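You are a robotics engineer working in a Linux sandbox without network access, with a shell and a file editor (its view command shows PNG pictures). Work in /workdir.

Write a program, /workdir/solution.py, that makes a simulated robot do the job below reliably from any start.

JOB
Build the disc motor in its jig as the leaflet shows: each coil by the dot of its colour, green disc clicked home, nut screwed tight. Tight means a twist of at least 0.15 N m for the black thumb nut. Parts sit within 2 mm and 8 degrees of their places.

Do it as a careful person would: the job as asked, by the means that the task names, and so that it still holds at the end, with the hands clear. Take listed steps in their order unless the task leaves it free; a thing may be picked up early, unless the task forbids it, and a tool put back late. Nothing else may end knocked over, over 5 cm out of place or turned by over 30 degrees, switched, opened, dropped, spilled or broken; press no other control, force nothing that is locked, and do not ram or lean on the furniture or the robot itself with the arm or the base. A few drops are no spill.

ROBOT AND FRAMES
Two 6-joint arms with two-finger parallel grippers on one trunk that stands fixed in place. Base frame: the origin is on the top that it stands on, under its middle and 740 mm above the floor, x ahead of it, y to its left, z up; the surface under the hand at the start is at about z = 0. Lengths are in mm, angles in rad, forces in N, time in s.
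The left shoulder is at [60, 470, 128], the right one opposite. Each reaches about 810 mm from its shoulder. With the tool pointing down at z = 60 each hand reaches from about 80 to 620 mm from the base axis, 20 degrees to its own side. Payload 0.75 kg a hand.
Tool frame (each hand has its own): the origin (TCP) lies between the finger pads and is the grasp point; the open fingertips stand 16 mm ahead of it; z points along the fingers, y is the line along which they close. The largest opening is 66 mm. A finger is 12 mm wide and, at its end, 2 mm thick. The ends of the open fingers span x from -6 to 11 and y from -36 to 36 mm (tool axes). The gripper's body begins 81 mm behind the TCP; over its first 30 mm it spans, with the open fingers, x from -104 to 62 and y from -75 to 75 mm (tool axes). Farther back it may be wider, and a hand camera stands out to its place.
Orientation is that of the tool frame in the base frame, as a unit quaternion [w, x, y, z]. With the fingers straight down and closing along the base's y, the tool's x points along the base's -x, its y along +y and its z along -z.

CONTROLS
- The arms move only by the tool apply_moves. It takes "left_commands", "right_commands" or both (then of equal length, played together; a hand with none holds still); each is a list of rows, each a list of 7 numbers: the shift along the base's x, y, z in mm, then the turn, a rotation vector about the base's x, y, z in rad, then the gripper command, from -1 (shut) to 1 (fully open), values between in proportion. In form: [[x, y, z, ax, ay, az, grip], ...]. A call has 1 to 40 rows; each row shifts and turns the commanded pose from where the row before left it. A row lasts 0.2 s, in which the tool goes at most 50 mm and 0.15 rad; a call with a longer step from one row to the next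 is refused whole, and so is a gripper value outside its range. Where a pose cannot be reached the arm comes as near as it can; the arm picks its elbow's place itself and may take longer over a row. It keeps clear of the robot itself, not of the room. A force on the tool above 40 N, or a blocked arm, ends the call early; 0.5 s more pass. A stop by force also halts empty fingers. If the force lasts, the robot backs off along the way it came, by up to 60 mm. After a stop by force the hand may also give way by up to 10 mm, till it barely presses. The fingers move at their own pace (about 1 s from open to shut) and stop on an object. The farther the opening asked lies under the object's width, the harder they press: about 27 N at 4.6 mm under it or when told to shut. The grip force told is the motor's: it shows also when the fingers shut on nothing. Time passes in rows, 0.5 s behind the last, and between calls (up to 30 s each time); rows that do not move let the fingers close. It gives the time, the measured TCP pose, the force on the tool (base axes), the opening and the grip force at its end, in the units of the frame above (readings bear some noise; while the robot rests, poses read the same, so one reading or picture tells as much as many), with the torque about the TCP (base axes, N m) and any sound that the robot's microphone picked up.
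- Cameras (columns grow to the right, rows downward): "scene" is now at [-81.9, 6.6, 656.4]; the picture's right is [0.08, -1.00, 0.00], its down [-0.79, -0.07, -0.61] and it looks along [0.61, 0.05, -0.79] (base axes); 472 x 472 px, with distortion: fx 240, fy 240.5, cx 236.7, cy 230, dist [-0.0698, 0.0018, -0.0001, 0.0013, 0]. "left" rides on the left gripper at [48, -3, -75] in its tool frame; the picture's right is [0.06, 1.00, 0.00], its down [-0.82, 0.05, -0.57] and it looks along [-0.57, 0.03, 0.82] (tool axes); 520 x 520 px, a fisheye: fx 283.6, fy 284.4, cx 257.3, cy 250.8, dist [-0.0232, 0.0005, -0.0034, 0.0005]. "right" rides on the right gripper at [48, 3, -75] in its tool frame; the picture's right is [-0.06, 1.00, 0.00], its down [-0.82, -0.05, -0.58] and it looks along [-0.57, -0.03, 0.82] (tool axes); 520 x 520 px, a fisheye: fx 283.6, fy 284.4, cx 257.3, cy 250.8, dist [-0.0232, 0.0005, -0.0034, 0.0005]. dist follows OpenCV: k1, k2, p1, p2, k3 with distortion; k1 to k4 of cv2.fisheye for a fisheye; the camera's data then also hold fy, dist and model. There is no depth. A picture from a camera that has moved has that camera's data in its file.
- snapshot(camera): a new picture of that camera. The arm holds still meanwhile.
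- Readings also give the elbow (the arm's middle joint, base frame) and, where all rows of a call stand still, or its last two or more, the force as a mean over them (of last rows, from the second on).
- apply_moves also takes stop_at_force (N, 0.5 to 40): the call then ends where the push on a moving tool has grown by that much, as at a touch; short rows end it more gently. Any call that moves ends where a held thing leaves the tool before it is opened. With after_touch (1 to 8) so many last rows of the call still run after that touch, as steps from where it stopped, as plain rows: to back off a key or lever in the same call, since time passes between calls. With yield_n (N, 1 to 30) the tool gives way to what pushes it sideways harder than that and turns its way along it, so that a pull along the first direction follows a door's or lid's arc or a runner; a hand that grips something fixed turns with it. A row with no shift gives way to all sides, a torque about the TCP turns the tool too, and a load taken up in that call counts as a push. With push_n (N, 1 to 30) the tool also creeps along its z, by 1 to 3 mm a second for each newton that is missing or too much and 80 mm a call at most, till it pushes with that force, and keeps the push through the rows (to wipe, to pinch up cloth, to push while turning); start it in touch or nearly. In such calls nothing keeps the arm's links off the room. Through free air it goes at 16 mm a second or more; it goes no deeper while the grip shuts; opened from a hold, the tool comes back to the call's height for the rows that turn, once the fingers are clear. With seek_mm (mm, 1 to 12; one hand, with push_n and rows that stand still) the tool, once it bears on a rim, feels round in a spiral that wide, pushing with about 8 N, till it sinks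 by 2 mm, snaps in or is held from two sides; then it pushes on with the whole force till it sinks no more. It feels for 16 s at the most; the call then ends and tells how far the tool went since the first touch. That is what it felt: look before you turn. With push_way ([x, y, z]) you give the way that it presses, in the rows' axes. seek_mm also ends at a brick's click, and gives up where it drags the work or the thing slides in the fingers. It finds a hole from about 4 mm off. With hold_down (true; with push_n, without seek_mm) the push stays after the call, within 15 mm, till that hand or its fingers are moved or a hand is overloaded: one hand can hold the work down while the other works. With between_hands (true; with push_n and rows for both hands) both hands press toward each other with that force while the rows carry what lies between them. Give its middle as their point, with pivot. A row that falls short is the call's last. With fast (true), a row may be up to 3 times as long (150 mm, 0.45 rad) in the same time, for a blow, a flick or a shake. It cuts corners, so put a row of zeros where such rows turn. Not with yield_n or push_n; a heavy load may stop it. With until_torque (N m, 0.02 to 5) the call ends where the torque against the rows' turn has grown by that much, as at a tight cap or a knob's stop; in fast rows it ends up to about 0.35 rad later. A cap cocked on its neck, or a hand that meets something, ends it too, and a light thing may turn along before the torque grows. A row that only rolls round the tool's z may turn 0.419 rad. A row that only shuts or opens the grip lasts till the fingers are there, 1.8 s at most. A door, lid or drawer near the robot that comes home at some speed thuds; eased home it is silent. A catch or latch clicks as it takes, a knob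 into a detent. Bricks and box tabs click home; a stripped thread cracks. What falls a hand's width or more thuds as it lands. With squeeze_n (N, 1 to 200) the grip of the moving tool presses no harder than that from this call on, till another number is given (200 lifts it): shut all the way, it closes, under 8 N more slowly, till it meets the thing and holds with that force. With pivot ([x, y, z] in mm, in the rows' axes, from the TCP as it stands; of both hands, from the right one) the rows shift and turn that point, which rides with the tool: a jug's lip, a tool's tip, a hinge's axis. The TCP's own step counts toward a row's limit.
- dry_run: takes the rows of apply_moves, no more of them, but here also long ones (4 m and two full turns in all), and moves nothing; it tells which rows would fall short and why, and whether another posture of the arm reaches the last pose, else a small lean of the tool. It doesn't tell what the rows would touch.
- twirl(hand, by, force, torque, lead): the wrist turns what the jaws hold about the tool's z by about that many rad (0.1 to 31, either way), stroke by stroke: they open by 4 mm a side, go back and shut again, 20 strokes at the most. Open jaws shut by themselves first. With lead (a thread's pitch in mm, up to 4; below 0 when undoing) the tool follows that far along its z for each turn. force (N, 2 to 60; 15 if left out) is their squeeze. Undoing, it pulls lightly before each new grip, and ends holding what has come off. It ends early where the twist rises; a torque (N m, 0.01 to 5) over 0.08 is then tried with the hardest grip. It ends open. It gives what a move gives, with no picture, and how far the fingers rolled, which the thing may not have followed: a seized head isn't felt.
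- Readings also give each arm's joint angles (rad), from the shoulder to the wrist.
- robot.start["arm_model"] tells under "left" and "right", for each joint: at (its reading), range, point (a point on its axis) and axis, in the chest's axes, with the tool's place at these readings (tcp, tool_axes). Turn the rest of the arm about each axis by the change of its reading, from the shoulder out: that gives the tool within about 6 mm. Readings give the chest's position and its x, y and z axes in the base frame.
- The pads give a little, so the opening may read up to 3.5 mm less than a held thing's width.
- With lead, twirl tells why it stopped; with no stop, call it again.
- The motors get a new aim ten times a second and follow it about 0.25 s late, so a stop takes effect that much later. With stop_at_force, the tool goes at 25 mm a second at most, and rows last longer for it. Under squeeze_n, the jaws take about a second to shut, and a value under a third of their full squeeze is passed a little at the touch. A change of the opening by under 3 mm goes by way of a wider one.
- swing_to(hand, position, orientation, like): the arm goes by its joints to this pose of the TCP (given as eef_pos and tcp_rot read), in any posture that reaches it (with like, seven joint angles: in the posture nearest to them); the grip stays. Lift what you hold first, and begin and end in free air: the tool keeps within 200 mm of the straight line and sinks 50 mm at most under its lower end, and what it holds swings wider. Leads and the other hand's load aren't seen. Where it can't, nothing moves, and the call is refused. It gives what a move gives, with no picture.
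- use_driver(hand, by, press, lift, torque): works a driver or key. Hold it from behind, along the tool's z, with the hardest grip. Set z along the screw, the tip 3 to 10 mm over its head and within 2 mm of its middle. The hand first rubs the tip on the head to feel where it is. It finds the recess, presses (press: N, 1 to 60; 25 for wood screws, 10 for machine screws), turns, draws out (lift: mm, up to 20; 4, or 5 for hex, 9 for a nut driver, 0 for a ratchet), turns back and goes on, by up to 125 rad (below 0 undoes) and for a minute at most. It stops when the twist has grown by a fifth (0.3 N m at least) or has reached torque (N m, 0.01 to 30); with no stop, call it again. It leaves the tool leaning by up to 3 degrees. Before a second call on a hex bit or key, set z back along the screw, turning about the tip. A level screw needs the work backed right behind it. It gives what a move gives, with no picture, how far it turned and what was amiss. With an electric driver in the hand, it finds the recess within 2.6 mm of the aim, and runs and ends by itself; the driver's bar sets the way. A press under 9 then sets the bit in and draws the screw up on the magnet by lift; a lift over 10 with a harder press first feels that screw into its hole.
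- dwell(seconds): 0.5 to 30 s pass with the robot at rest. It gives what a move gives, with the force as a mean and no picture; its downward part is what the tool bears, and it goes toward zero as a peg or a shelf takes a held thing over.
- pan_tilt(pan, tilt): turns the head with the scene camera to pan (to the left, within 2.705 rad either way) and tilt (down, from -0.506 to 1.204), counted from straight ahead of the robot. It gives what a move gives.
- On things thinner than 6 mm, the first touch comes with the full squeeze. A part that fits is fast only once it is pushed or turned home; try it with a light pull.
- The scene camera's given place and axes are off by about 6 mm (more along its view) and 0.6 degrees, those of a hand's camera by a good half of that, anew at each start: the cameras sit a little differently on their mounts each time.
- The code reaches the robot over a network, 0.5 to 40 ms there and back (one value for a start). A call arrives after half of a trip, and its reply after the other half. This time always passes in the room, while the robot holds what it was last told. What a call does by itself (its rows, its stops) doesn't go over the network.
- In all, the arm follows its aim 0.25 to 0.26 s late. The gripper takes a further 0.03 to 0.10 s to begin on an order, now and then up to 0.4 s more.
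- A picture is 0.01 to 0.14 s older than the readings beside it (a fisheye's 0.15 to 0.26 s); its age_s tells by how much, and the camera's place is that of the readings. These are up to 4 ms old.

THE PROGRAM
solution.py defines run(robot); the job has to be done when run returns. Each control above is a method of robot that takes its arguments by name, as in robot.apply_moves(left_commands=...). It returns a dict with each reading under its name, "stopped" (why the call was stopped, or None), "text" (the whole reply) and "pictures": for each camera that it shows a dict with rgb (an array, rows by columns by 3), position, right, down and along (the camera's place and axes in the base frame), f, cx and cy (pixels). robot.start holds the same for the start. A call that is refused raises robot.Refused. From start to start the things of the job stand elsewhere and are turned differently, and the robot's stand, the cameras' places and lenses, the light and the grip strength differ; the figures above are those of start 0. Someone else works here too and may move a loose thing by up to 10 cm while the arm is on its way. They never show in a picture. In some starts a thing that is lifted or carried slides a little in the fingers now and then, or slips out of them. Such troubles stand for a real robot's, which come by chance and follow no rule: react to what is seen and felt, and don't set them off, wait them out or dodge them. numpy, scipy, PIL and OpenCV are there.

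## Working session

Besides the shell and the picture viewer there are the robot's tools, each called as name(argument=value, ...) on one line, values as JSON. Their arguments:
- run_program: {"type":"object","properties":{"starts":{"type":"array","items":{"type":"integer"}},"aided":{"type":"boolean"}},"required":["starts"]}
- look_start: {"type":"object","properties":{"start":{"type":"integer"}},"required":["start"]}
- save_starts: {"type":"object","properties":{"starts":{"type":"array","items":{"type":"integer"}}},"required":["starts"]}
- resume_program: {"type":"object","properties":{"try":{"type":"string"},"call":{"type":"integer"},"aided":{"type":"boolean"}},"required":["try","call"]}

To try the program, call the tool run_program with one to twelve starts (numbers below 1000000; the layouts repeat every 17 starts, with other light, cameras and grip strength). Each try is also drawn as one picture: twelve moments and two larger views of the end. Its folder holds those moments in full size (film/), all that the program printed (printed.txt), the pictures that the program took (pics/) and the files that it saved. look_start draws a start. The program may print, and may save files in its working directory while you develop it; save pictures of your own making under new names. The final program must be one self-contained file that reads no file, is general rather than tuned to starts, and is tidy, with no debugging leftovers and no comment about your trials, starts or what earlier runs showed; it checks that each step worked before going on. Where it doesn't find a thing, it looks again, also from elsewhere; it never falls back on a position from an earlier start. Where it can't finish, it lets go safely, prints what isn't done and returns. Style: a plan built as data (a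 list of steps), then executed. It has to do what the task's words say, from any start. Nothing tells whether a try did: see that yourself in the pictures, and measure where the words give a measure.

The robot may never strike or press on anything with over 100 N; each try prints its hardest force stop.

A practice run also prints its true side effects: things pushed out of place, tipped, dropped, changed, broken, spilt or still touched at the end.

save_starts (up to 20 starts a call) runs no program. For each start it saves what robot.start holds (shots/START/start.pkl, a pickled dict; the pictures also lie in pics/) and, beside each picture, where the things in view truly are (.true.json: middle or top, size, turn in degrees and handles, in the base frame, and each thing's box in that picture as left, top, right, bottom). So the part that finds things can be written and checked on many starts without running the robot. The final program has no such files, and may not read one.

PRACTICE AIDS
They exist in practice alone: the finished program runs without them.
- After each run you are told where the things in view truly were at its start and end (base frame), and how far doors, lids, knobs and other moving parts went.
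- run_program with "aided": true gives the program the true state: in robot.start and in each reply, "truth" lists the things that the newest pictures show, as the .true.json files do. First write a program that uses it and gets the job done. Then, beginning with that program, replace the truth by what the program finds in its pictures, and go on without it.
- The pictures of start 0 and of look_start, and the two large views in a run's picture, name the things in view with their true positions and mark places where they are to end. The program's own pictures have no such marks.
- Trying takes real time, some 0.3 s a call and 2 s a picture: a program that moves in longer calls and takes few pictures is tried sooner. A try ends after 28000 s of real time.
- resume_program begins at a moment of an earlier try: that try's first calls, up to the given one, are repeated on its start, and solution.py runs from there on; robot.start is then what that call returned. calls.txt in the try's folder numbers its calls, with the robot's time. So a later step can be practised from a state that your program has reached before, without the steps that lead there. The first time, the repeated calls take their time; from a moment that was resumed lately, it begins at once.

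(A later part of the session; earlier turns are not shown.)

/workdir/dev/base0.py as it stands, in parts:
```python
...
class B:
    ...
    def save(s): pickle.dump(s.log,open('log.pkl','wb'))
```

View /workdir/runs/002_start0/film.png

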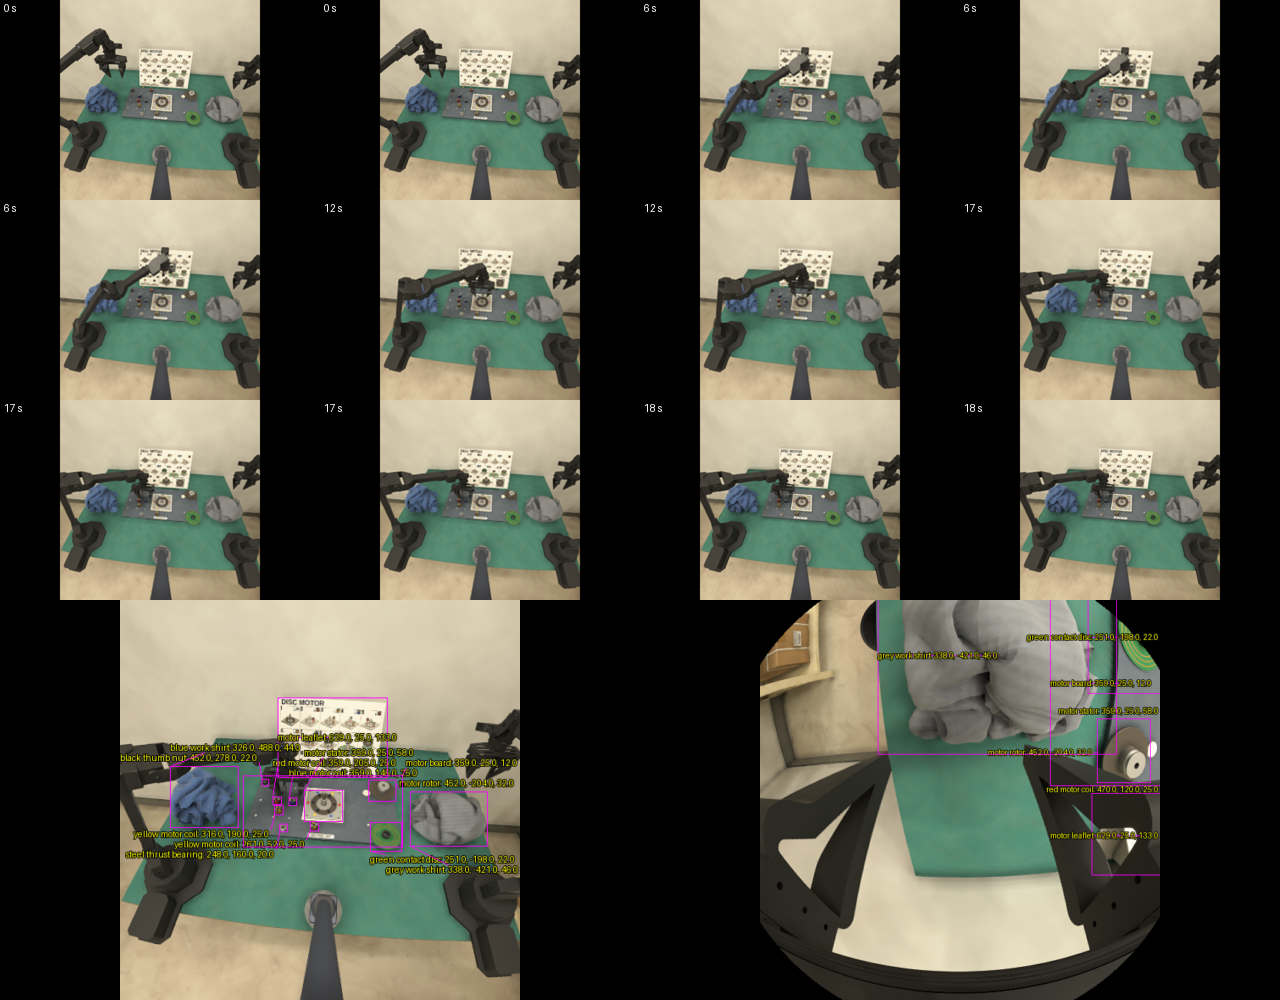

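```bash
cd /workdir; cat > dev/mont.py <<'EOF'
import sys
from PIL import Image, ImageDraw
def mont(files,out,cols=3,scale=1,rot=True,crop=None):
    ims=[]
    for f in files:
        m=Image.open(f).convert('RGB')
        if crop: m=m.crop(crop)
        if rot: m=m.rotate(180)
        m=m.resize((int(m.width*scale),int(m.height*scale)),Image.BICUBIC)
        ImageDraw.Draw(m).text((3,3),f.split('/')[-1],fill=(255,0,255))
        ims.append(m)
    w,h=ims[0].size
    W=Image.new('RGB',(w*cols,h*((len(ims)+cols-1)//cols)))
    for i,m in enumerate(ims): W.paste(m,((i%cols)*w,(i//cols)*h))
    W.save(out)
if __name__=='__main__':
    import argparse
    a=argparse.ArgumentParser(); a.add_argument('files',nargs='+'); a.add_argument('-o',default='/workdir/pics/m.png'); a.add_argument('-c',type=int,default=3); a.add_argument('-s',type=float,default=1); a.add_argument('-r',action='store_true'); a.add_argument('-k',default=None)
    a=a.parse_args(); mont(a.files,a.o,a.c,a.s,a.r,tuple(map(int,a.k.split(','))) if a.k else None)
EOF
P=runs/002_start0/pics; python3 dev/mont.py -r -c 2 -s 1.6 $P/002_left.png $P/004_left.png $P/006_left.png $P/009_left.png -o pics/m1.png;  python3 dev/mont.py -r -c 2 -s 1.6 $P/011_left.png $P/013_left.png $P/019_left.png $P/021_left.png -o pics/m2.png; python3 dev/mont.py -r -c 2 -s 1.6 $P/023_left.png $P/025_left.png -o pics/m3.png
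```

```text
(no output)
```

View /workdir/pics/m1.png

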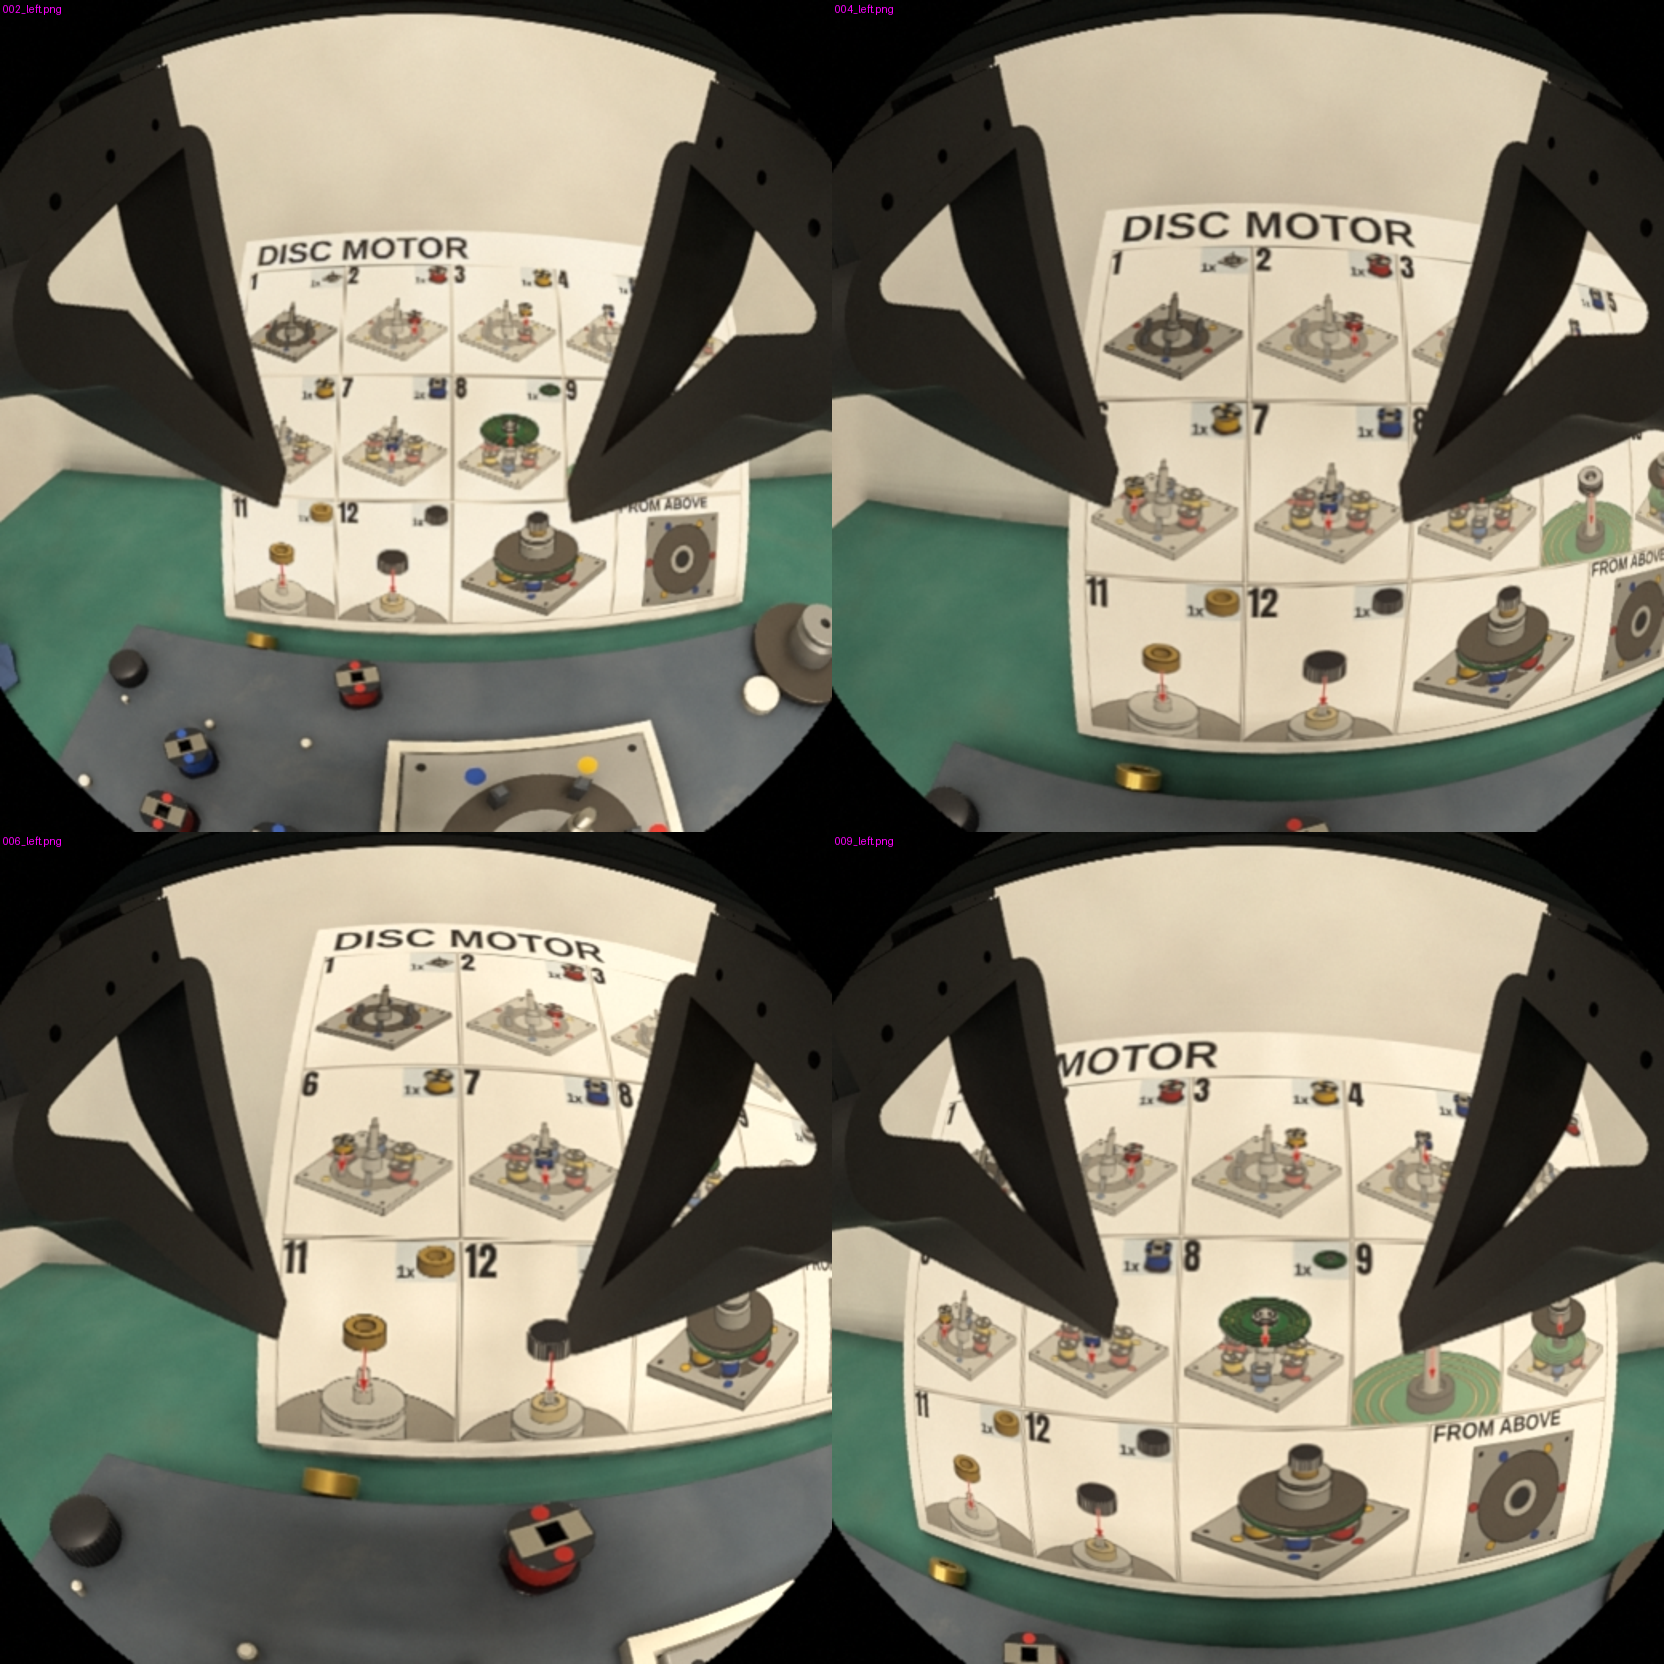

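View /workdir/pics/m2.png

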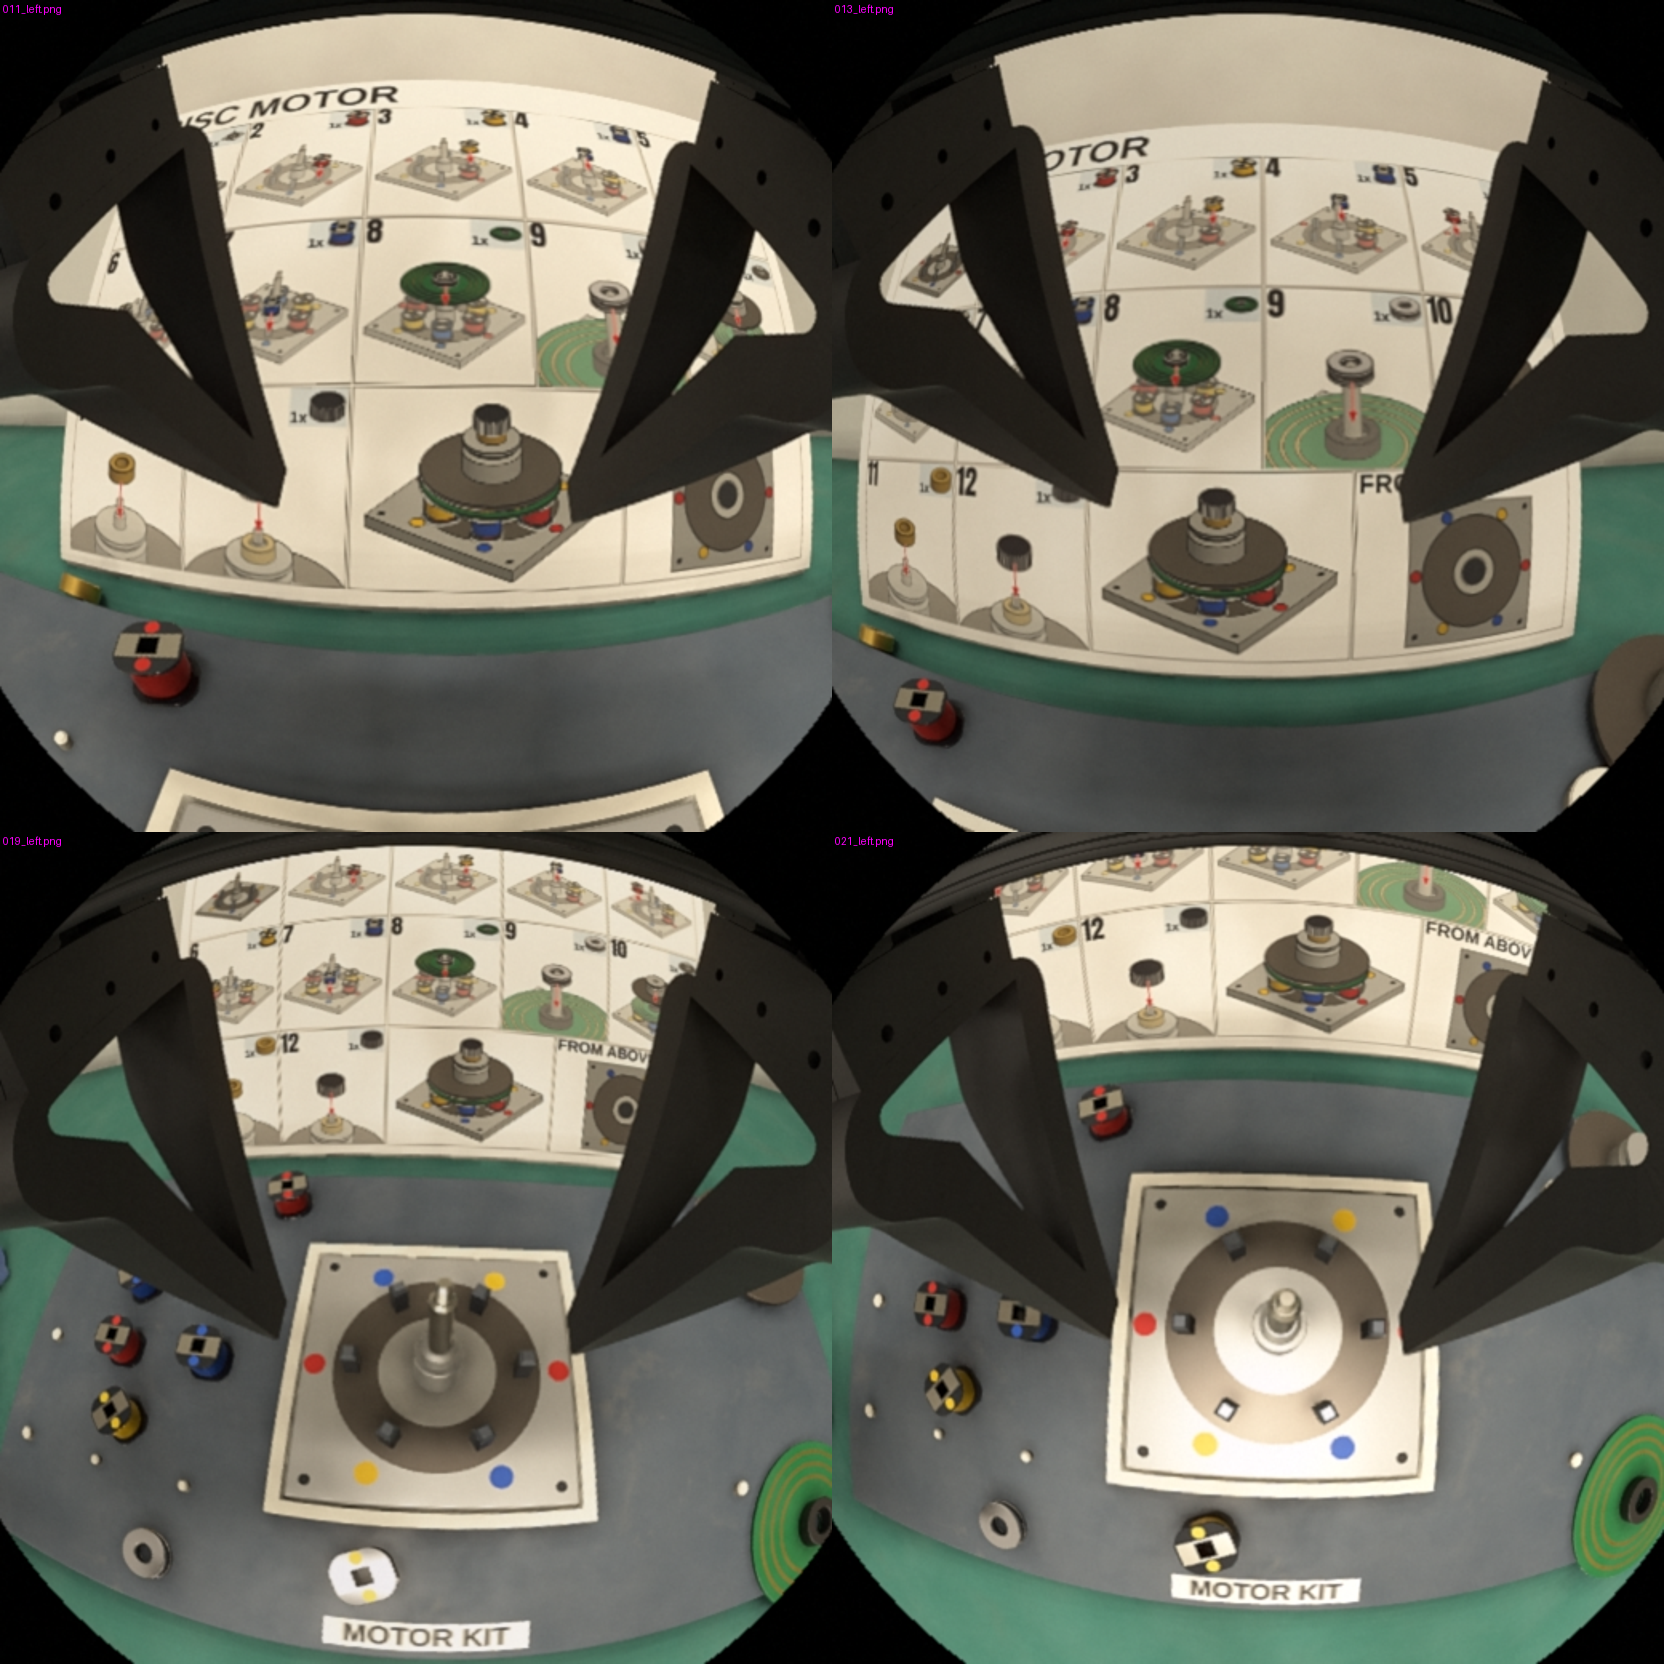

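View /workdir/pics/m3.png

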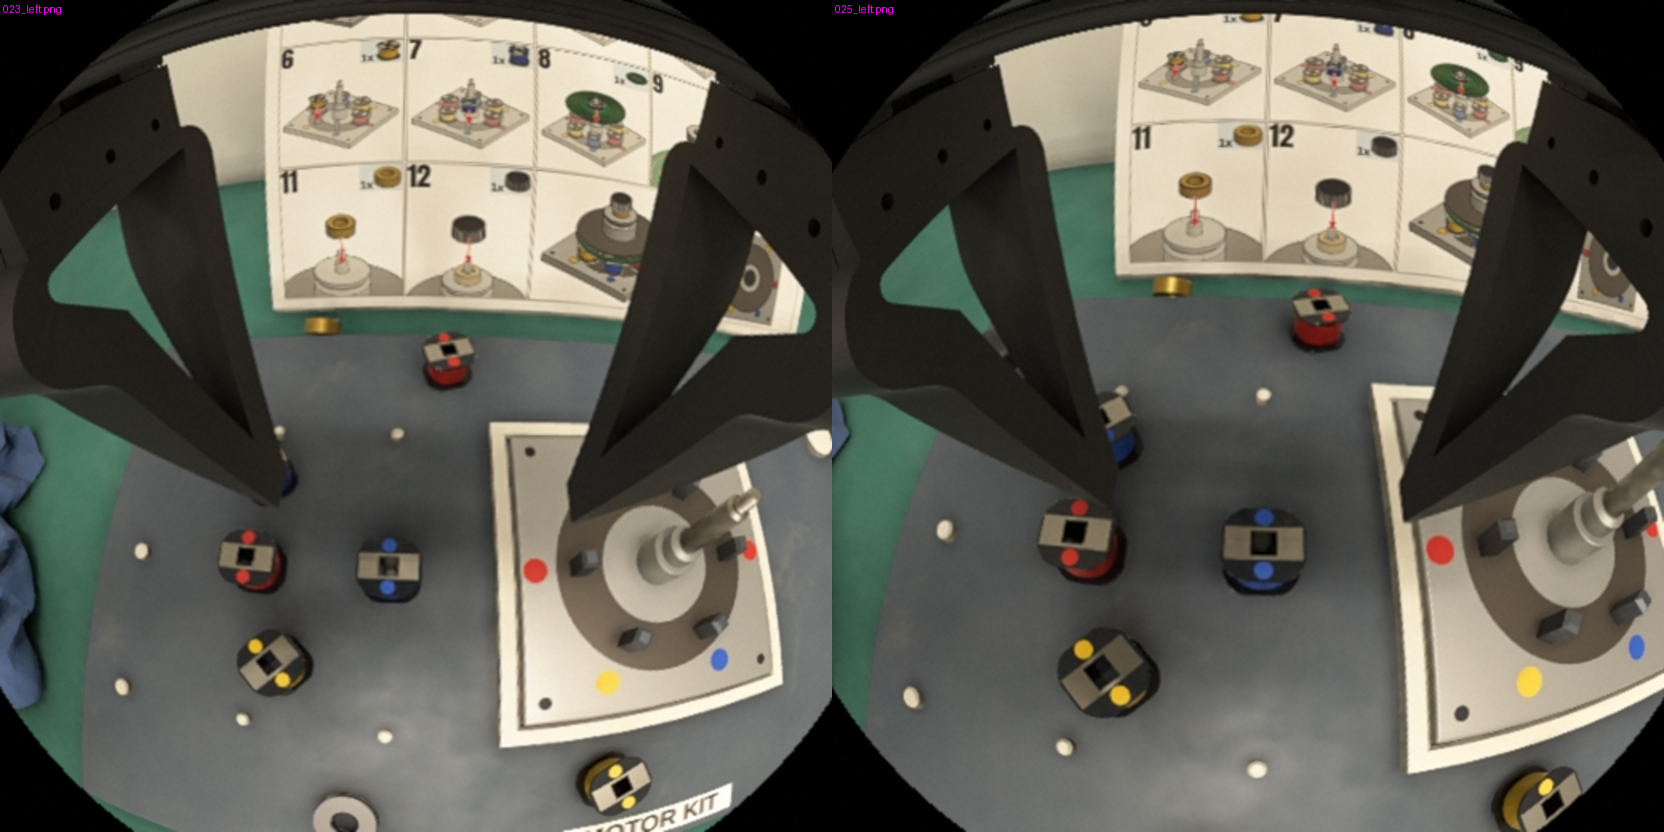

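```bash
cd /workdir; pip list 2>/dev/null | head -40; which gcc g++ cc; free -g; python3 - <<'EOF'
import pickle,numpy as np
from scipy.spatial.transform import Rotation as Rot
np.set_printoptions(precision=4,suppress=True,linewidth=200)
for s in (0,5):
  d=pickle.load(open(f'shots/{s}/start.pkl','rb'))
  for h in ('left','right'):
    m=d['arm_model'][h]
    R=np.eye(3);t=np.zeros(3)
    print(h)
    for i in range(7):
        a=np.array(m['axis'][i]);p=np.array(m['point'][i])
        if not a.any(): continue
        a/=np.linalg.norm(a)
        print(i,R@p+t,R@a)
        Ri=Rot.from_rotvec(-a*m['at'][i]).as_matrix()
        t=t+R@(p-Ri@p);R=R@Ri
    print(R@np.array(m['tcp'])+t, (R@np.array(m['tool_axes']).T).T.ravel())
EOF
```

```text
               total        used        free      shared  buff/cache   available
Mem:               3           0           3           0           0           3
Swap:              0           0           0
left
0 [ 60. 470. -48.] [ 0.  0. -1.]
1 [ 60. 470.   0.] [0.0001 1.     0.    ]
3 [119.5601 469.956  300.0109] [0.0001 1.     0.    ]
4 [119.5133 469.9954 500.0592] [-0.      0.0001 -1.    ]
5 [119.578  469.9848 600.0218] [ 0.  1. -0.]
6 [119.5873 469.9568 704.7453] [-0.0001  0.     -1.    ]
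[119.4769 469.9592 799.7647] [ 1.     -0.0009  0.0008  0.0009  1.     -0.     -0.0007 -0.      1.    ]
right
0 [  60. -470.  -48.] [0. 0. 1.]
1 [  60. -470.    0.] [-0.  1.  0.]
3 [ 119.59   -469.9904  300.0799] [-0.  1. -0.]
4 [ 119.6784 -469.9481  500.0434] [0. 0. 1.]
5 [ 119.6231 -469.9771  600.0153] [-0.      1.     -0.0001]
6 [ 119.5589 -470.019   704.7345] [-0.0001  0.0001  1.    ]
[ 119.4859 -469.9752  799.7516] [ 1.      0.0009  0.0009 -0.0009  1.     -0.0001 -0.0009  0.0001  1.    ]
left
0 [ 60. 470. -48.] [ 0.  0. -1.]
1 [ 60. 470.   0.] [0.0001 1.     0.    ]
3 [119.6122 469.9691 300.015 ] [0.0001 1.     0.    ]
4 [119.6083 470.0561 499.9747] [-0. -0. -1.]
5 [119.5714 469.9964 600.0104] [-0.  1.  0.]
6 [119.5442 470.0024 704.8291] [-0.0001  0.     -1.    ]
[119.5464 470.0219 799.7471] [ 1.     -0.0008  0.0007  0.0008  1.     -0.     -0.0007 -0.      1.    ]
right
0 [  60. -470.  -48.] [0. 0. 1.]
1 [  60. -470.   -0.] [-0.0001  1.      0.    ]
3 [ 119.4938 -469.996   299.9686] [-0.0001  1.     -0.    ]
4 [ 119.4531 -470.0526  500.0187] [ 0.0001 -0.      1.    ]
5 [ 119.4774 -470.0406  600.0063] [-0.0001  1.      0.0001]
6 [ 119.416  -470.0129  704.7357] [ 0.0001 -0.0001  1.    ]
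[ 119.3618 -470.0258  799.7631] [ 1.      0.0008  0.0007 -0.0008  1.      0.     -0.0007 -0.0001  1.    ]which: no gcc in (/usr/local/sbin:/usr/local/bin:/usr/sbin:/usr/bin:/sbin:/bin)
which: no g++ in (/usr/local/sbin:/usr/local/bin:/usr/sbin:/usr/bin:/sbin:/bin)
which: no cc in (/usr/local/sbin:/usr/local/bin:/usr/sbin:/usr/bin:/sbin:/bin)
```

```bash
cd /workdir; cat > dev/kin.py <<'EOF'
import numpy as np, cv2, pickle
from scipy.spatial.transform import Rotation as Rot
np.set_printoptions(precision=2, suppress=True, linewidth=200)
DOWN = np.diag([-1.,1,-1])
def q2R(q): return Rot.from_quat([q[1],q[2],q[3],q[0]]).as_matrix()
def rz(a): c,s=np.cos(a),np.sin(a); return np.array([[c,-s,0],[s,c,0],[0,0,1]])
def ry(a): c,s=np.cos(a),np.sin(a); return np.array([[c,0,s],[0,1,0],[-s,0,c]])
def rx(a): c,s=np.cos(a),np.sin(a); return np.array([[1,0,0],[0,c,-s],[0,s,c]])
def rv(R): return Rot.from_matrix(R).as_rotvec()
def vr(v): return Rot.from_rotvec(v).as_matrix()
D=np.pi/180
SH={'left':np.array([60,470,128.]),'right':np.array([60,-470,128.])}
SG={'left':np.array([-1,1,1,-1,1,-1.]),'right':np.ones(6)}
def fk(h,q):
    R=rz(q[0])@ry(q[1]); p=SH[h]+R@[59.55,0,300]
    R=R@ry(q[2]); p=p+R@[0,0,300]
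    R=R@rz(q[3])@ry(q[4])@rz(q[5])
    return p+R@[0,0,199.75],R
def ik(h,p,R):
    w=np.array(p)-R[:,2]*199.75-SH[h]
    q0=np.arctan2(w[1],w[0]); r=np.hypot(w[0],w[1]); d=np.linalg.norm(w)
    a=np.hypot(59.55,300); b=300; o=np.arctan2(59.55,300)
    c=(d*d-a*a-b*b)/(2*a*b)
    if abs(c)>1: return None
    e=np.arccos(c)
    q1=np.arctan2(r,w[2])-np.arctan2(b*np.sin(e),a+b*np.cos(e))-o
    q2=e+o
    M=(rz(q0)@ry(q1+q2)).T@R
    return np.array([q0,q1,q2,np.arctan2(M[1,2],M[0,2]),np.arccos(np.clip(M[2,2],-1,1)),np.arctan2(M[2,1],-M[2,0])])
def qof(r,h): return np.array(r[h+'_joint angles'])[[0,1,3,4,5,6]]*SG[h]
class B:
    def __init__(s, robot):
        s.r=robot; s.last=robot.start; s.grip={'left':1,'right':1}; s.log=[]
        s.cmd={h:s.pose(h) for h in s.grip}
    def pose(s,h): return np.array(s.last[h+'_eef_pos']), q2R(s.last[h+'_tcp_rot'])
    def q(s,h): return qof(s.last,h)
    def path(s,h,poses,g=None,step=40,hold=0,**k):
        if g is not None: s.grip[h]=g
        rows=[]
        for p,R in poses:
            p0,R0=s.cmd[h]; d=np.array(p,float)-p0; w=rv(R@R0.T)
            n=int(max(1,np.ceil(np.linalg.norm(d)/step),np.ceil(np.linalg.norm(w)/0.14)))
            rows+=[list(d/n)+list(w/n)+[s.grip[h]]]*n
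            s.cmd[h]=(np.array(p,float),R)
        rows+=[[0]*6+[s.grip[h]]]*hold
        for i in range(0,len(rows),40):
            s.last=s.r.apply_moves(**{h+'_commands':rows[i:i+40]},**k)
        return s.last
    def go(s,h,p,R,**k):
        s.path(h,[(p,R)],**k); s.tell(h)
    def tell(s,h,tag=''):
        p,R=s.cmd[h]
        p1,R1=s.pose(h); qc=ik(h,p,R)
        print(tag,h[0],np.array(p),'err',p1-p,'dq',None if qc is None else np.round((s.q(h)-qc)*1000).astype(int),s.last['stopped'] or '',s.last[h+'_wrist_force'])
    def snap(s,c,tag=''):
        r=s.r.snapshot(camera=c); r['tag']=tag; r['cmd']=dict(s.cmd); r['prev']={k:v for k,v in s.last.items() if k!='pictures'}; s.log.append(r); return r
    def save(s): pickle.dump(s.log,open('log.pkl','wb'))
EOF
cat dev/kin.py > solution.py; cat >> solution.py <<'EOF'
def run(robot):
    b=B(robot); h='left'; out=[]
    print(fk(h,b.q(h))[0],b.pose(h)[0])
    b.go(h,[359,100,200],rz(-50*D)@DOWN)
    q0=ik(h,*b.cmd[h])
    for j in range(6):
        res=[]
        for d in (10,20,30,40,45,50,52,54,44,34,24,14,0,-15,-30,-35,0):
            q=q0.copy(); q[j]+=d/1000
            b.path(h,[fk(h,q)])
            res.append(int(round((b.q(h)[j]-q0[j])*1000))); out.append((q,b.last))
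        print(j,res); b.tell(h)
    for k in range(3):
        b.last=robot.dwell(seconds=3); b.tell(h,'dwell')
    for amp in (0.03,0.05):
      for rep in (1,2):
        b.go(h,[330,150,240],rz(-30*D)@DOWN)
        b.go(h,*fk(h,q0))
        n=12
        b.path(h,[fk(h,q0+amp*(1-i/n)*(-1)**i*np.array([1,1,-1,1,1,1])) for i in range(n+1) for _ in range(rep)],step=49); b.tell(h,'dither')
    pickle.dump(out,open('out.pkl','wb'))
EOF
```

```text
(no output)
```

run_program(starts=[0], aided=true)

```text
start 0: the program ran to its end; ended at 118 s after 118 calls; force stops 0; side effects: none; picture: runs/003_start0/film.png
truly, at the start (base frame, mm): red motor coil middle [470.0, 120.0, 25.0], turned 106.0 degrees; yellow motor coil middle [316.0, 190.0, 25.0], turned -45.0 degrees; blue motor coil middle [359.0, 145.0, 25.0], turned -90.0 degrees; red motor coil middle [359.0, 205.0, 25.0], turned -90.0 degrees; yellow motor coil middle [261.0, 52.0, 25.0], turned -68.0 degrees; blue motor coil middle [403.0, 206.0, 25.0], turned -55.0 degrees; steel thrust bearing middle [248.0, 160.0, 20.0], turned -72.0 degrees; motor rotor middle [452.0, -204.0, 32.0], turned -172.0 degrees; brass collar middle [508.0, 195.0, 11.0], turned 18.0 degrees; green contact disc middle [251.0, -198.0, 22.0], turned -105.0 degrees; black thumb nut middle [452.0, 278.0, 22.0], turned -38.0 degrees; grey work shirt middle [338.0, -421.0, 46.0], its own corners (two of the hem, then the upper outer ends) [[433.0, -463.0, 2.0], [404.0, -445.0, 2.0], [435.0, -382.0, 31.0], [433.0, -394.0, 4.0]], the middle of its top edge [280.0, -399.0, 80.0], 12% lying open; blue work shirt middle [326.0, 488.0, 44.0], its own corners (two of the hem, then the upper outer ends) [[233.0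, 480.0, 3.0], [336.0, 505.0, 2.0], [245.0, 364.0, 12.0], [258.0, 547.0, 1.0]], the middle of its top edge [434.0, 456.0, 5.0], 12% lying open; motor stator middle [359.0, 25.0, 58.0], turned -90.0 degrees; motor board middle [359.0, 25.0, 12.0], turned -90.0 degrees; motor leaflet middle [629.0, 25.0, 133.0], turned -90.0 degrees
truly, at the end (base frame, mm): red motor coil middle [470.0, 120.0, 25.0], turned 106.0 degrees; yellow motor coil middle [316.0, 190.0, 25.0], turned -45.0 degrees; blue motor coil middle [359.0, 145.0, 25.0], turned -90.0 degrees; red motor coil middle [359.0, 205.0, 25.0], turned -90.0 degrees; yellow motor coil middle [261.0, 52.0, 25.0], turned -68.0 degrees; blue motor coil middle [403.0, 206.0, 25.0], turned -55.0 degrees; steel thrust bearing middle [248.0, 160.0, 20.0], turned -72.0 degrees; motor rotor middle [452.0, -204.0, 32.0], turned -172.0 degrees; brass collar middle [508.0, 195.0, 11.0], turned 18.0 degrees; green contact disc middle [251.0, -198.0, 22.0], turned -105.0 degrees; black thumb nut middle [452.0, 278.0, 22.0], turned -38.0 degrees; grey work shirt middle [338.0, -421.0, 46.0], its own corners (two of the hem, then the upper outer ends) [[433.0, -463.0, 2.0], [404.0, -445.0, 2.0], [435.0, -382.0, 31.0], [433.0, -394.0, 4.0]], the middle of its top edge [280.0, -399.0, 80.0], 12% lying open; motor stator middle [359.0, 25.0, 58.0], turned -90.0 degrees; motor board middle [359.0, 25.0, 12.0], turned -90.0 degrees; motor leaflet middle [629.0, 25.0, 133.0], turned -90.0 degrees; blue work shirt middle [326.0, 488.0, 44.0], its own corners (two of the hem, then the upper outer ends) [[233.0, 480.0, 3.0], [336.0, 505.0, 2.0], [245.0, 364.0, 12.0], [258.0, 547.0, 1.0]], the middle of its top edge [434.0, 456.0, 5.0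], 12% lying open
[317.82 272.78 300.83] [318.3 272.6 300.9]
 l [359. 100. 200.] err [-1.7  5.1 -3.9] dq [ 8 -5 23 -9  4 -5]  [-3.2, 4.5, -2.3]
0 [8, 17, 31, 36, 45, 45, 48, 48, 48, 48, 38, 27, 10, -4, -20, -25, -1]
 l [359. 100. 200.] err [-3.2  0.  -4.5] dq [ -1   0  16 -10  -3   4]  [-1.8, 2.0, -1.5]
1 [2, 17, 24, 31, 42, 44, 49, 49, 49, 49, 47, 35, 16, 5, -5, -11, -5]
 l [359. 100. 200.] err [-2.3  0.3 -0.1] dq [ 1 -5  9 -9  0  2]  [-1.8, 1.8, -0.7]
2 [9, 22, 29, 37, 53, 53, 53, 55, 55, 48, 41, 25, 4, -1, -15, -24, 2]
 l [359. 100. 200.] err [-0.6 -1.3 -3. ] dq [  1   5   2 -10  -2   4]  [1.4, -3.2, 1.9]
3 [-3, 7, 16, 26, 28, 37, 37, 37, 37, 24, 12, 12, -9, -21, -35, -40, -12]
 l [359. 100. 200.] err [-1.2 -0.8 -4.8] dq [  3   5   8 -12  -5   4]  [0.6, -0.1, -0.2]
4 [7, 9, 19, 35, 37, 44, 42, 49, 49, 35, 26, 12, -5, -16, -31, -33, -7]
 l [359. 100. 200.] err [-0.6 -0.3 -5.4] dq [  3   5  11 -10  -7   6]  [-2.0, 0.6, 0.3]
5 [9, 18, 28, 35, 41, 46, 46, 51, 49, 44, 28, 23, 11, -6, -20, -24, -3]
 l [359. 100. 200.] err [-1.2  0.7 -5.3] dq [  3   5   9 -10   0  -3]  [-2.2, 2.5, -1.3]
dwell l [359. 100. 200.] err [-1.1  0.6 -5. ] dq [  3   5   9 -10   0  -3]  [-0.8, 0.8, -0.2]
dwell l [359. 100. 200.] err [-1.   0.6 -5. ] dq [  3   5   9 -10   0  -1]  [-1.1, 0.6, -0.3]
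dwell l [359. 100. 200.] err [-0.9  0.5 -5. ] dq [  4   5   8 -12   0  -1]  [-0.5, 0.7, -0.6]
 l [330. 150. 240.] err [-0.2 -4.  -7.7] dq [-4 17  3 -5 -8  6]  [3.3, -4.3, 2.2]
 l [359. 100. 200.] err [-0.9  4.1 -4.4] dq [  8  -7  29 -12  -9  -8]  [-3.2, 3.8, -2.8]
dither l [359. 100. 200.] err [ 1.   1.3 -5. ] dq [ 6  9  4 -9  2  4]  [0.4, 1.1, 0.2]
 l [330. 150. 240.] err [ 0.6 -4.6 -6.9] dq [-3 21 -6 -5 -3 11]  [3.0, -4.0, 1.1]
 l [359. 100. 200.] err [-0.1  3.3 -5.3] dq [  8  -4  25 -10  -9  -6]  [-4.2, 4.5, -2.8]
dither l [359. 100. 200.] err [-1.1  0.1 -9. ] dq [  3  10  15 -12  -5   2]  [0.4, -0.1, -1.4]
 l [330. 150. 240.] err [ 0.7 -4.9 -6.6] dq [-4 21 -6 -5 -4 13]  [3.2, -3.8, 2.4]
 l [359. 100. 200.] err [ 0.1  6.5 -3.8] dq [ 13 -11  30  -9  -5   1]  [-4.0, 5.0, -1.7]
dither l [359. 100. 200.] err [-1.1 -1.1 -7.8] dq [  1   9  13 -10  -9   1]  [0.8, -0.3, -0.9]
 l [330. 150. 240.] err [-1.6 -6.1 -8.3] dq [-10  19  -1  -5  -8   4]  [3.8, -4.7, 2.4]
 l [359. 100. 200.] err [-0.5  4.7 -5.2] dq [ 10  -9  32 -12 -10  -3]  [-3.8, 3.6, -2.1]
dither l [359. 100. 200.] err [ 0.8 -0.1 -9.3] dq [  4  12  13  -9 -10   4]  [2.8, -5.0, 1.5]
```

```bash
cd /workdir; cat > dev/a1.py <<'EOF'
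from kin import *
out=pickle.load(open('../runs/003_start0/out.pkl','rb'))
h='left';q0=ik(h,[359,100,200],rz(-50*D)@DOWN)
for i,(q,r) in enumerate(out):
    qi=ik(h,r['left_eef_pos'],q2R(r['left_tcp_rot']))
    if i<52: print(np.round((q-q0)*1000).astype(int)[:3],np.round((qi-q0)*1000,1),np.round((qof(r,h)-qi)*1000).astype(int))
EOF
cd dev; python3 a1.py
```

```text
[10  0  0] [ 7.9 -4.8 20.1 -9.7  0.  -0.8] [0 1 0 1 2 2]
[20  0  0] [16.6 -4.8 19.3 -7.9 -2.8  1.8] [ 1  1 -2 -1  1  1]
[30  0  0] [30.1 -2.5 16.1 -8.6  0.   3.7] [ 1 -2  2 -1  0  1]
[40  0  0] [36.2 -3.5 17.7 -7.7 -2.3  3.6] [0 1 0 1 0 1]
[45  0  0] [44.7 -3.2 17.5 -9.5 -3.3  3. ] [ 0 -1 -2  0  0  2]
[50  0  0] [44.7 -3.7 17.3 -7.7 -1.7  3.2] [ 0 -1 -2 -1  2  1]
[52  0  0] [48.3 -3.9 17.6 -6.8 -3.6  5. ] [ 0  2 -2  0  2  2]
[54  0  0] [48.8 -3.7 17.2 -6.8 -3.5  5.4] [-1  1 -2  0  1  1]
[44  0  0] [ 48.9  -3.4  16.1 -12.3  -5.1   7. ] [-1  1 -1  0  0 -1]
[34  0  0] [ 47.8  -4.3  17.9 -10.6  -9.7   4.2] [ 0  2 -3  1  3  2]
[24  0  0] [ 37.2  -1.4  13.6 -11.5  -6.5   4.3] [ 1 -1  1 -1 -1  2]
[14  0  0] [ 27.2  -1.6  13.7 -13.3  -7.3   5. ] [ 0 -1  1  1  0  2]
[0 0 0] [  9.5  -1.5  16.2  -9.8 -12.7   5.4] [1 1 0 0 1 1]
[-15   0   0] [ -3.3  -1.7  18.2 -11.6 -11.    5.9] [-1  1 -2  2  2  1]
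[-30   0   0] [-20.4  -0.4  15.4 -10.7  -2.5   4.1] [ 0  0  0  1 -1  2]
[-35   0   0] [-24.9   0.   15.1 -10.8  -7.1   4. ] [0 0 1 1 0 0]
[0 0 0] [ -0.4  -1.3  17.2 -11.5  -5.9   4.3] [ 0  1 -1  2  3  0]
[ 0 10  0] [ -0.6  -0.1  17.5 -10.7  -9.3   4.2] [ 0  2 -2  1  2  0]
[ 0 20  0] [ -0.2  14.6  19.1 -10.4  -3.2   2.8] [-1  2 -3  0  3  2]
[ 0 30  0] [-0.3 24.2 15.4 -9.5 -6.4  2.8] [-1 -1  0  0 -1  2]
[ 0 40  0] [-0.  31.6 16.4 -7.7 -9.4  3.2] [-1 -1 -1 -1  0  1]
[ 0 45  0] [ -0.1  42.2  15.6 -11.1  -3.2   3. ] [1 0 0 1 0 1]
[ 0 50  0] [  0.1  41.5  16.7 -11.1  -8.    3.2] [ 1  2 -1  1  1  1]
[ 0 52  0] [ 0.1 47.5 15.5 -9.2 -3.   3.3] [1 1 0 0 0 1]
[ 0 54  0] [  0.5  47.1  17.5 -10.1  -7.2   3.8] [ 1  2 -2  1  2  1]
[ 0 44  0] [  0.6  48.2  15.6 -10.1  -6.5   3.8] [ 1  1 -1  1  1  1]
[ 0 34  0] [  0.6  48.   15.4 -11.9  -6.9   5.6] [ 1  1 -1  0  2 -1]
[ 0 24  0] [  0.6  47.4  14.7 -12.   -5.6   1.1] [ 0 -1  0  2  0  1]
[ 0 14  0] [ 0.4 35.8 13.1 -7.6 -1.4  0.9] [ 1 -1  2 -1 -1  1]
[0 0 0] [ 0.6 15.8 12.1 -9.7 -8.1  1. ] [1 0 1 1 1 0]
[  0 -15   0] [-0.2  4.5 13.3 -8.8 -4.3  0.2] [ 1  0 -1 -1  2  1]
[  0 -30   0] [ 0.5 -6.3 11.4 -8.   2.2  0.8] [ 1  1 -1  1  0  1]
[  0 -35   0] [ -0.  -10.2  10.5  -8.    2.4   0.3] [ 1 -1  0 -1  1  1]
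[0 0 0] [ 0.  -4.8  7.9 -8.  -0.4  0.4] [ 1  0  1 -1  0  2]
[ 0  0 10] [  0.4  -3.    9.8 -11.6  -1.3   0.6] [ 1  1 -1  0  1  2]
[ 0  0 20] [  0.7  -2.1  20.4 -12.4  -2.2   0.9] [0 0 1 0 0 2]
[ 0  0 30] [  1.3  -2.   27.5 -12.3  -0.3   1.5] [0 0 1 0 0 1]
[ 0  0 40] [  2.   -2.3  39.6 -13.   -1.3   2.2] [-1  2 -3  1  3  0]
[ 0  0 45] [  1.3  -2.2  55.3 -12.1 -10.    1.7] [ 0  2 -3  0  3  1]
[ 0  0 50] [ 1.1  0.6 51.  -9.3 -0.5  1.6] [ 0 -1  2 -1 -2  1]
[ 0  0 52] [ 1.3 -0.6 53.3 -9.3 -1.6  1.9] [ 0  0 -1  0  1  1]
[ 0  0 54] [ 1.1 -2.1 56.9 -9.3 -3.8  1.7] [ 0  2 -2  0  4  1]
[ 0  0 44] [ 1.4  2.4 53.4 -9.2  4.2  1.9] [ 0 -1  1  0  0  3]
[ 0  0 34] [  1.1   0.9  49.4 -11.1  -0.2   4.2] [ 0  1 -2 -1  2  0]
[ 0  0 24] [  1.7   1.5  41.2 -11.2  -5.9   3.9] [-1  0  0  1  1  1]
[ 0  0 14] [  2.5   1.3  25.7 -12.2   2.7   5.4] [-1  0 -1  2  1 -1]
[0 0 0] [  1.5   3.8   6.1 -10.6   7.2   4.4] [ 0  1 -2  1  2  0]
[  0   0 -15] [ 2.   4.   0.3 -9.8  2.   4. ] [-1  1 -2  0  3  0]
[  0   0 -30] [  1.7   4.5 -15.2 -10.   -0.9   3.7] [-1  0  0  0  1  1]
[  0   0 -35] [  1.7   3.9 -23.5 -10.1   3.6   3.6] [-1  1 -1  0  1  1]
[0 0 0] [  1.8   4.9   2.3 -10.7  -3.5   3.8] [-1  0  0  1  1  1]
[0 0 0] [ 2.1  4.4  3.4 -4.4 -3.3  4.5] [-1  0 -2  1  1  0]
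```

```bash
cd /workdir; cat dev/kin.py > solution.py; cat >> solution.py <<'EOF'
def run(robot):
    b=B(robot); h='left'; out=[]
    b.go(h,[359,100,140],rz(-50*D)@DOWN)
    q0=ik(h,*b.cmd[h]); p0=b.cmd[h][0]
    for j in range(5):
        res=[]
        q=q0.copy(); q[j]+=1e-3; J=fk(h,q)[0]-p0
        for d in list(range(0,40,2))+list(range(40,-20,-2)):
            q=q0.copy(); q[j]+=d/1000
            b.path(h,[fk(h,q)])
            res.append(float(round((b.pose(h)[0]-p0)@J/(J@J),1))); out.append((q,b.last))
        print(j,*res); b.tell(h)
    pickle.dump(out,open('out.pkl','wb'))
EOF
```

```text
(no output)
```

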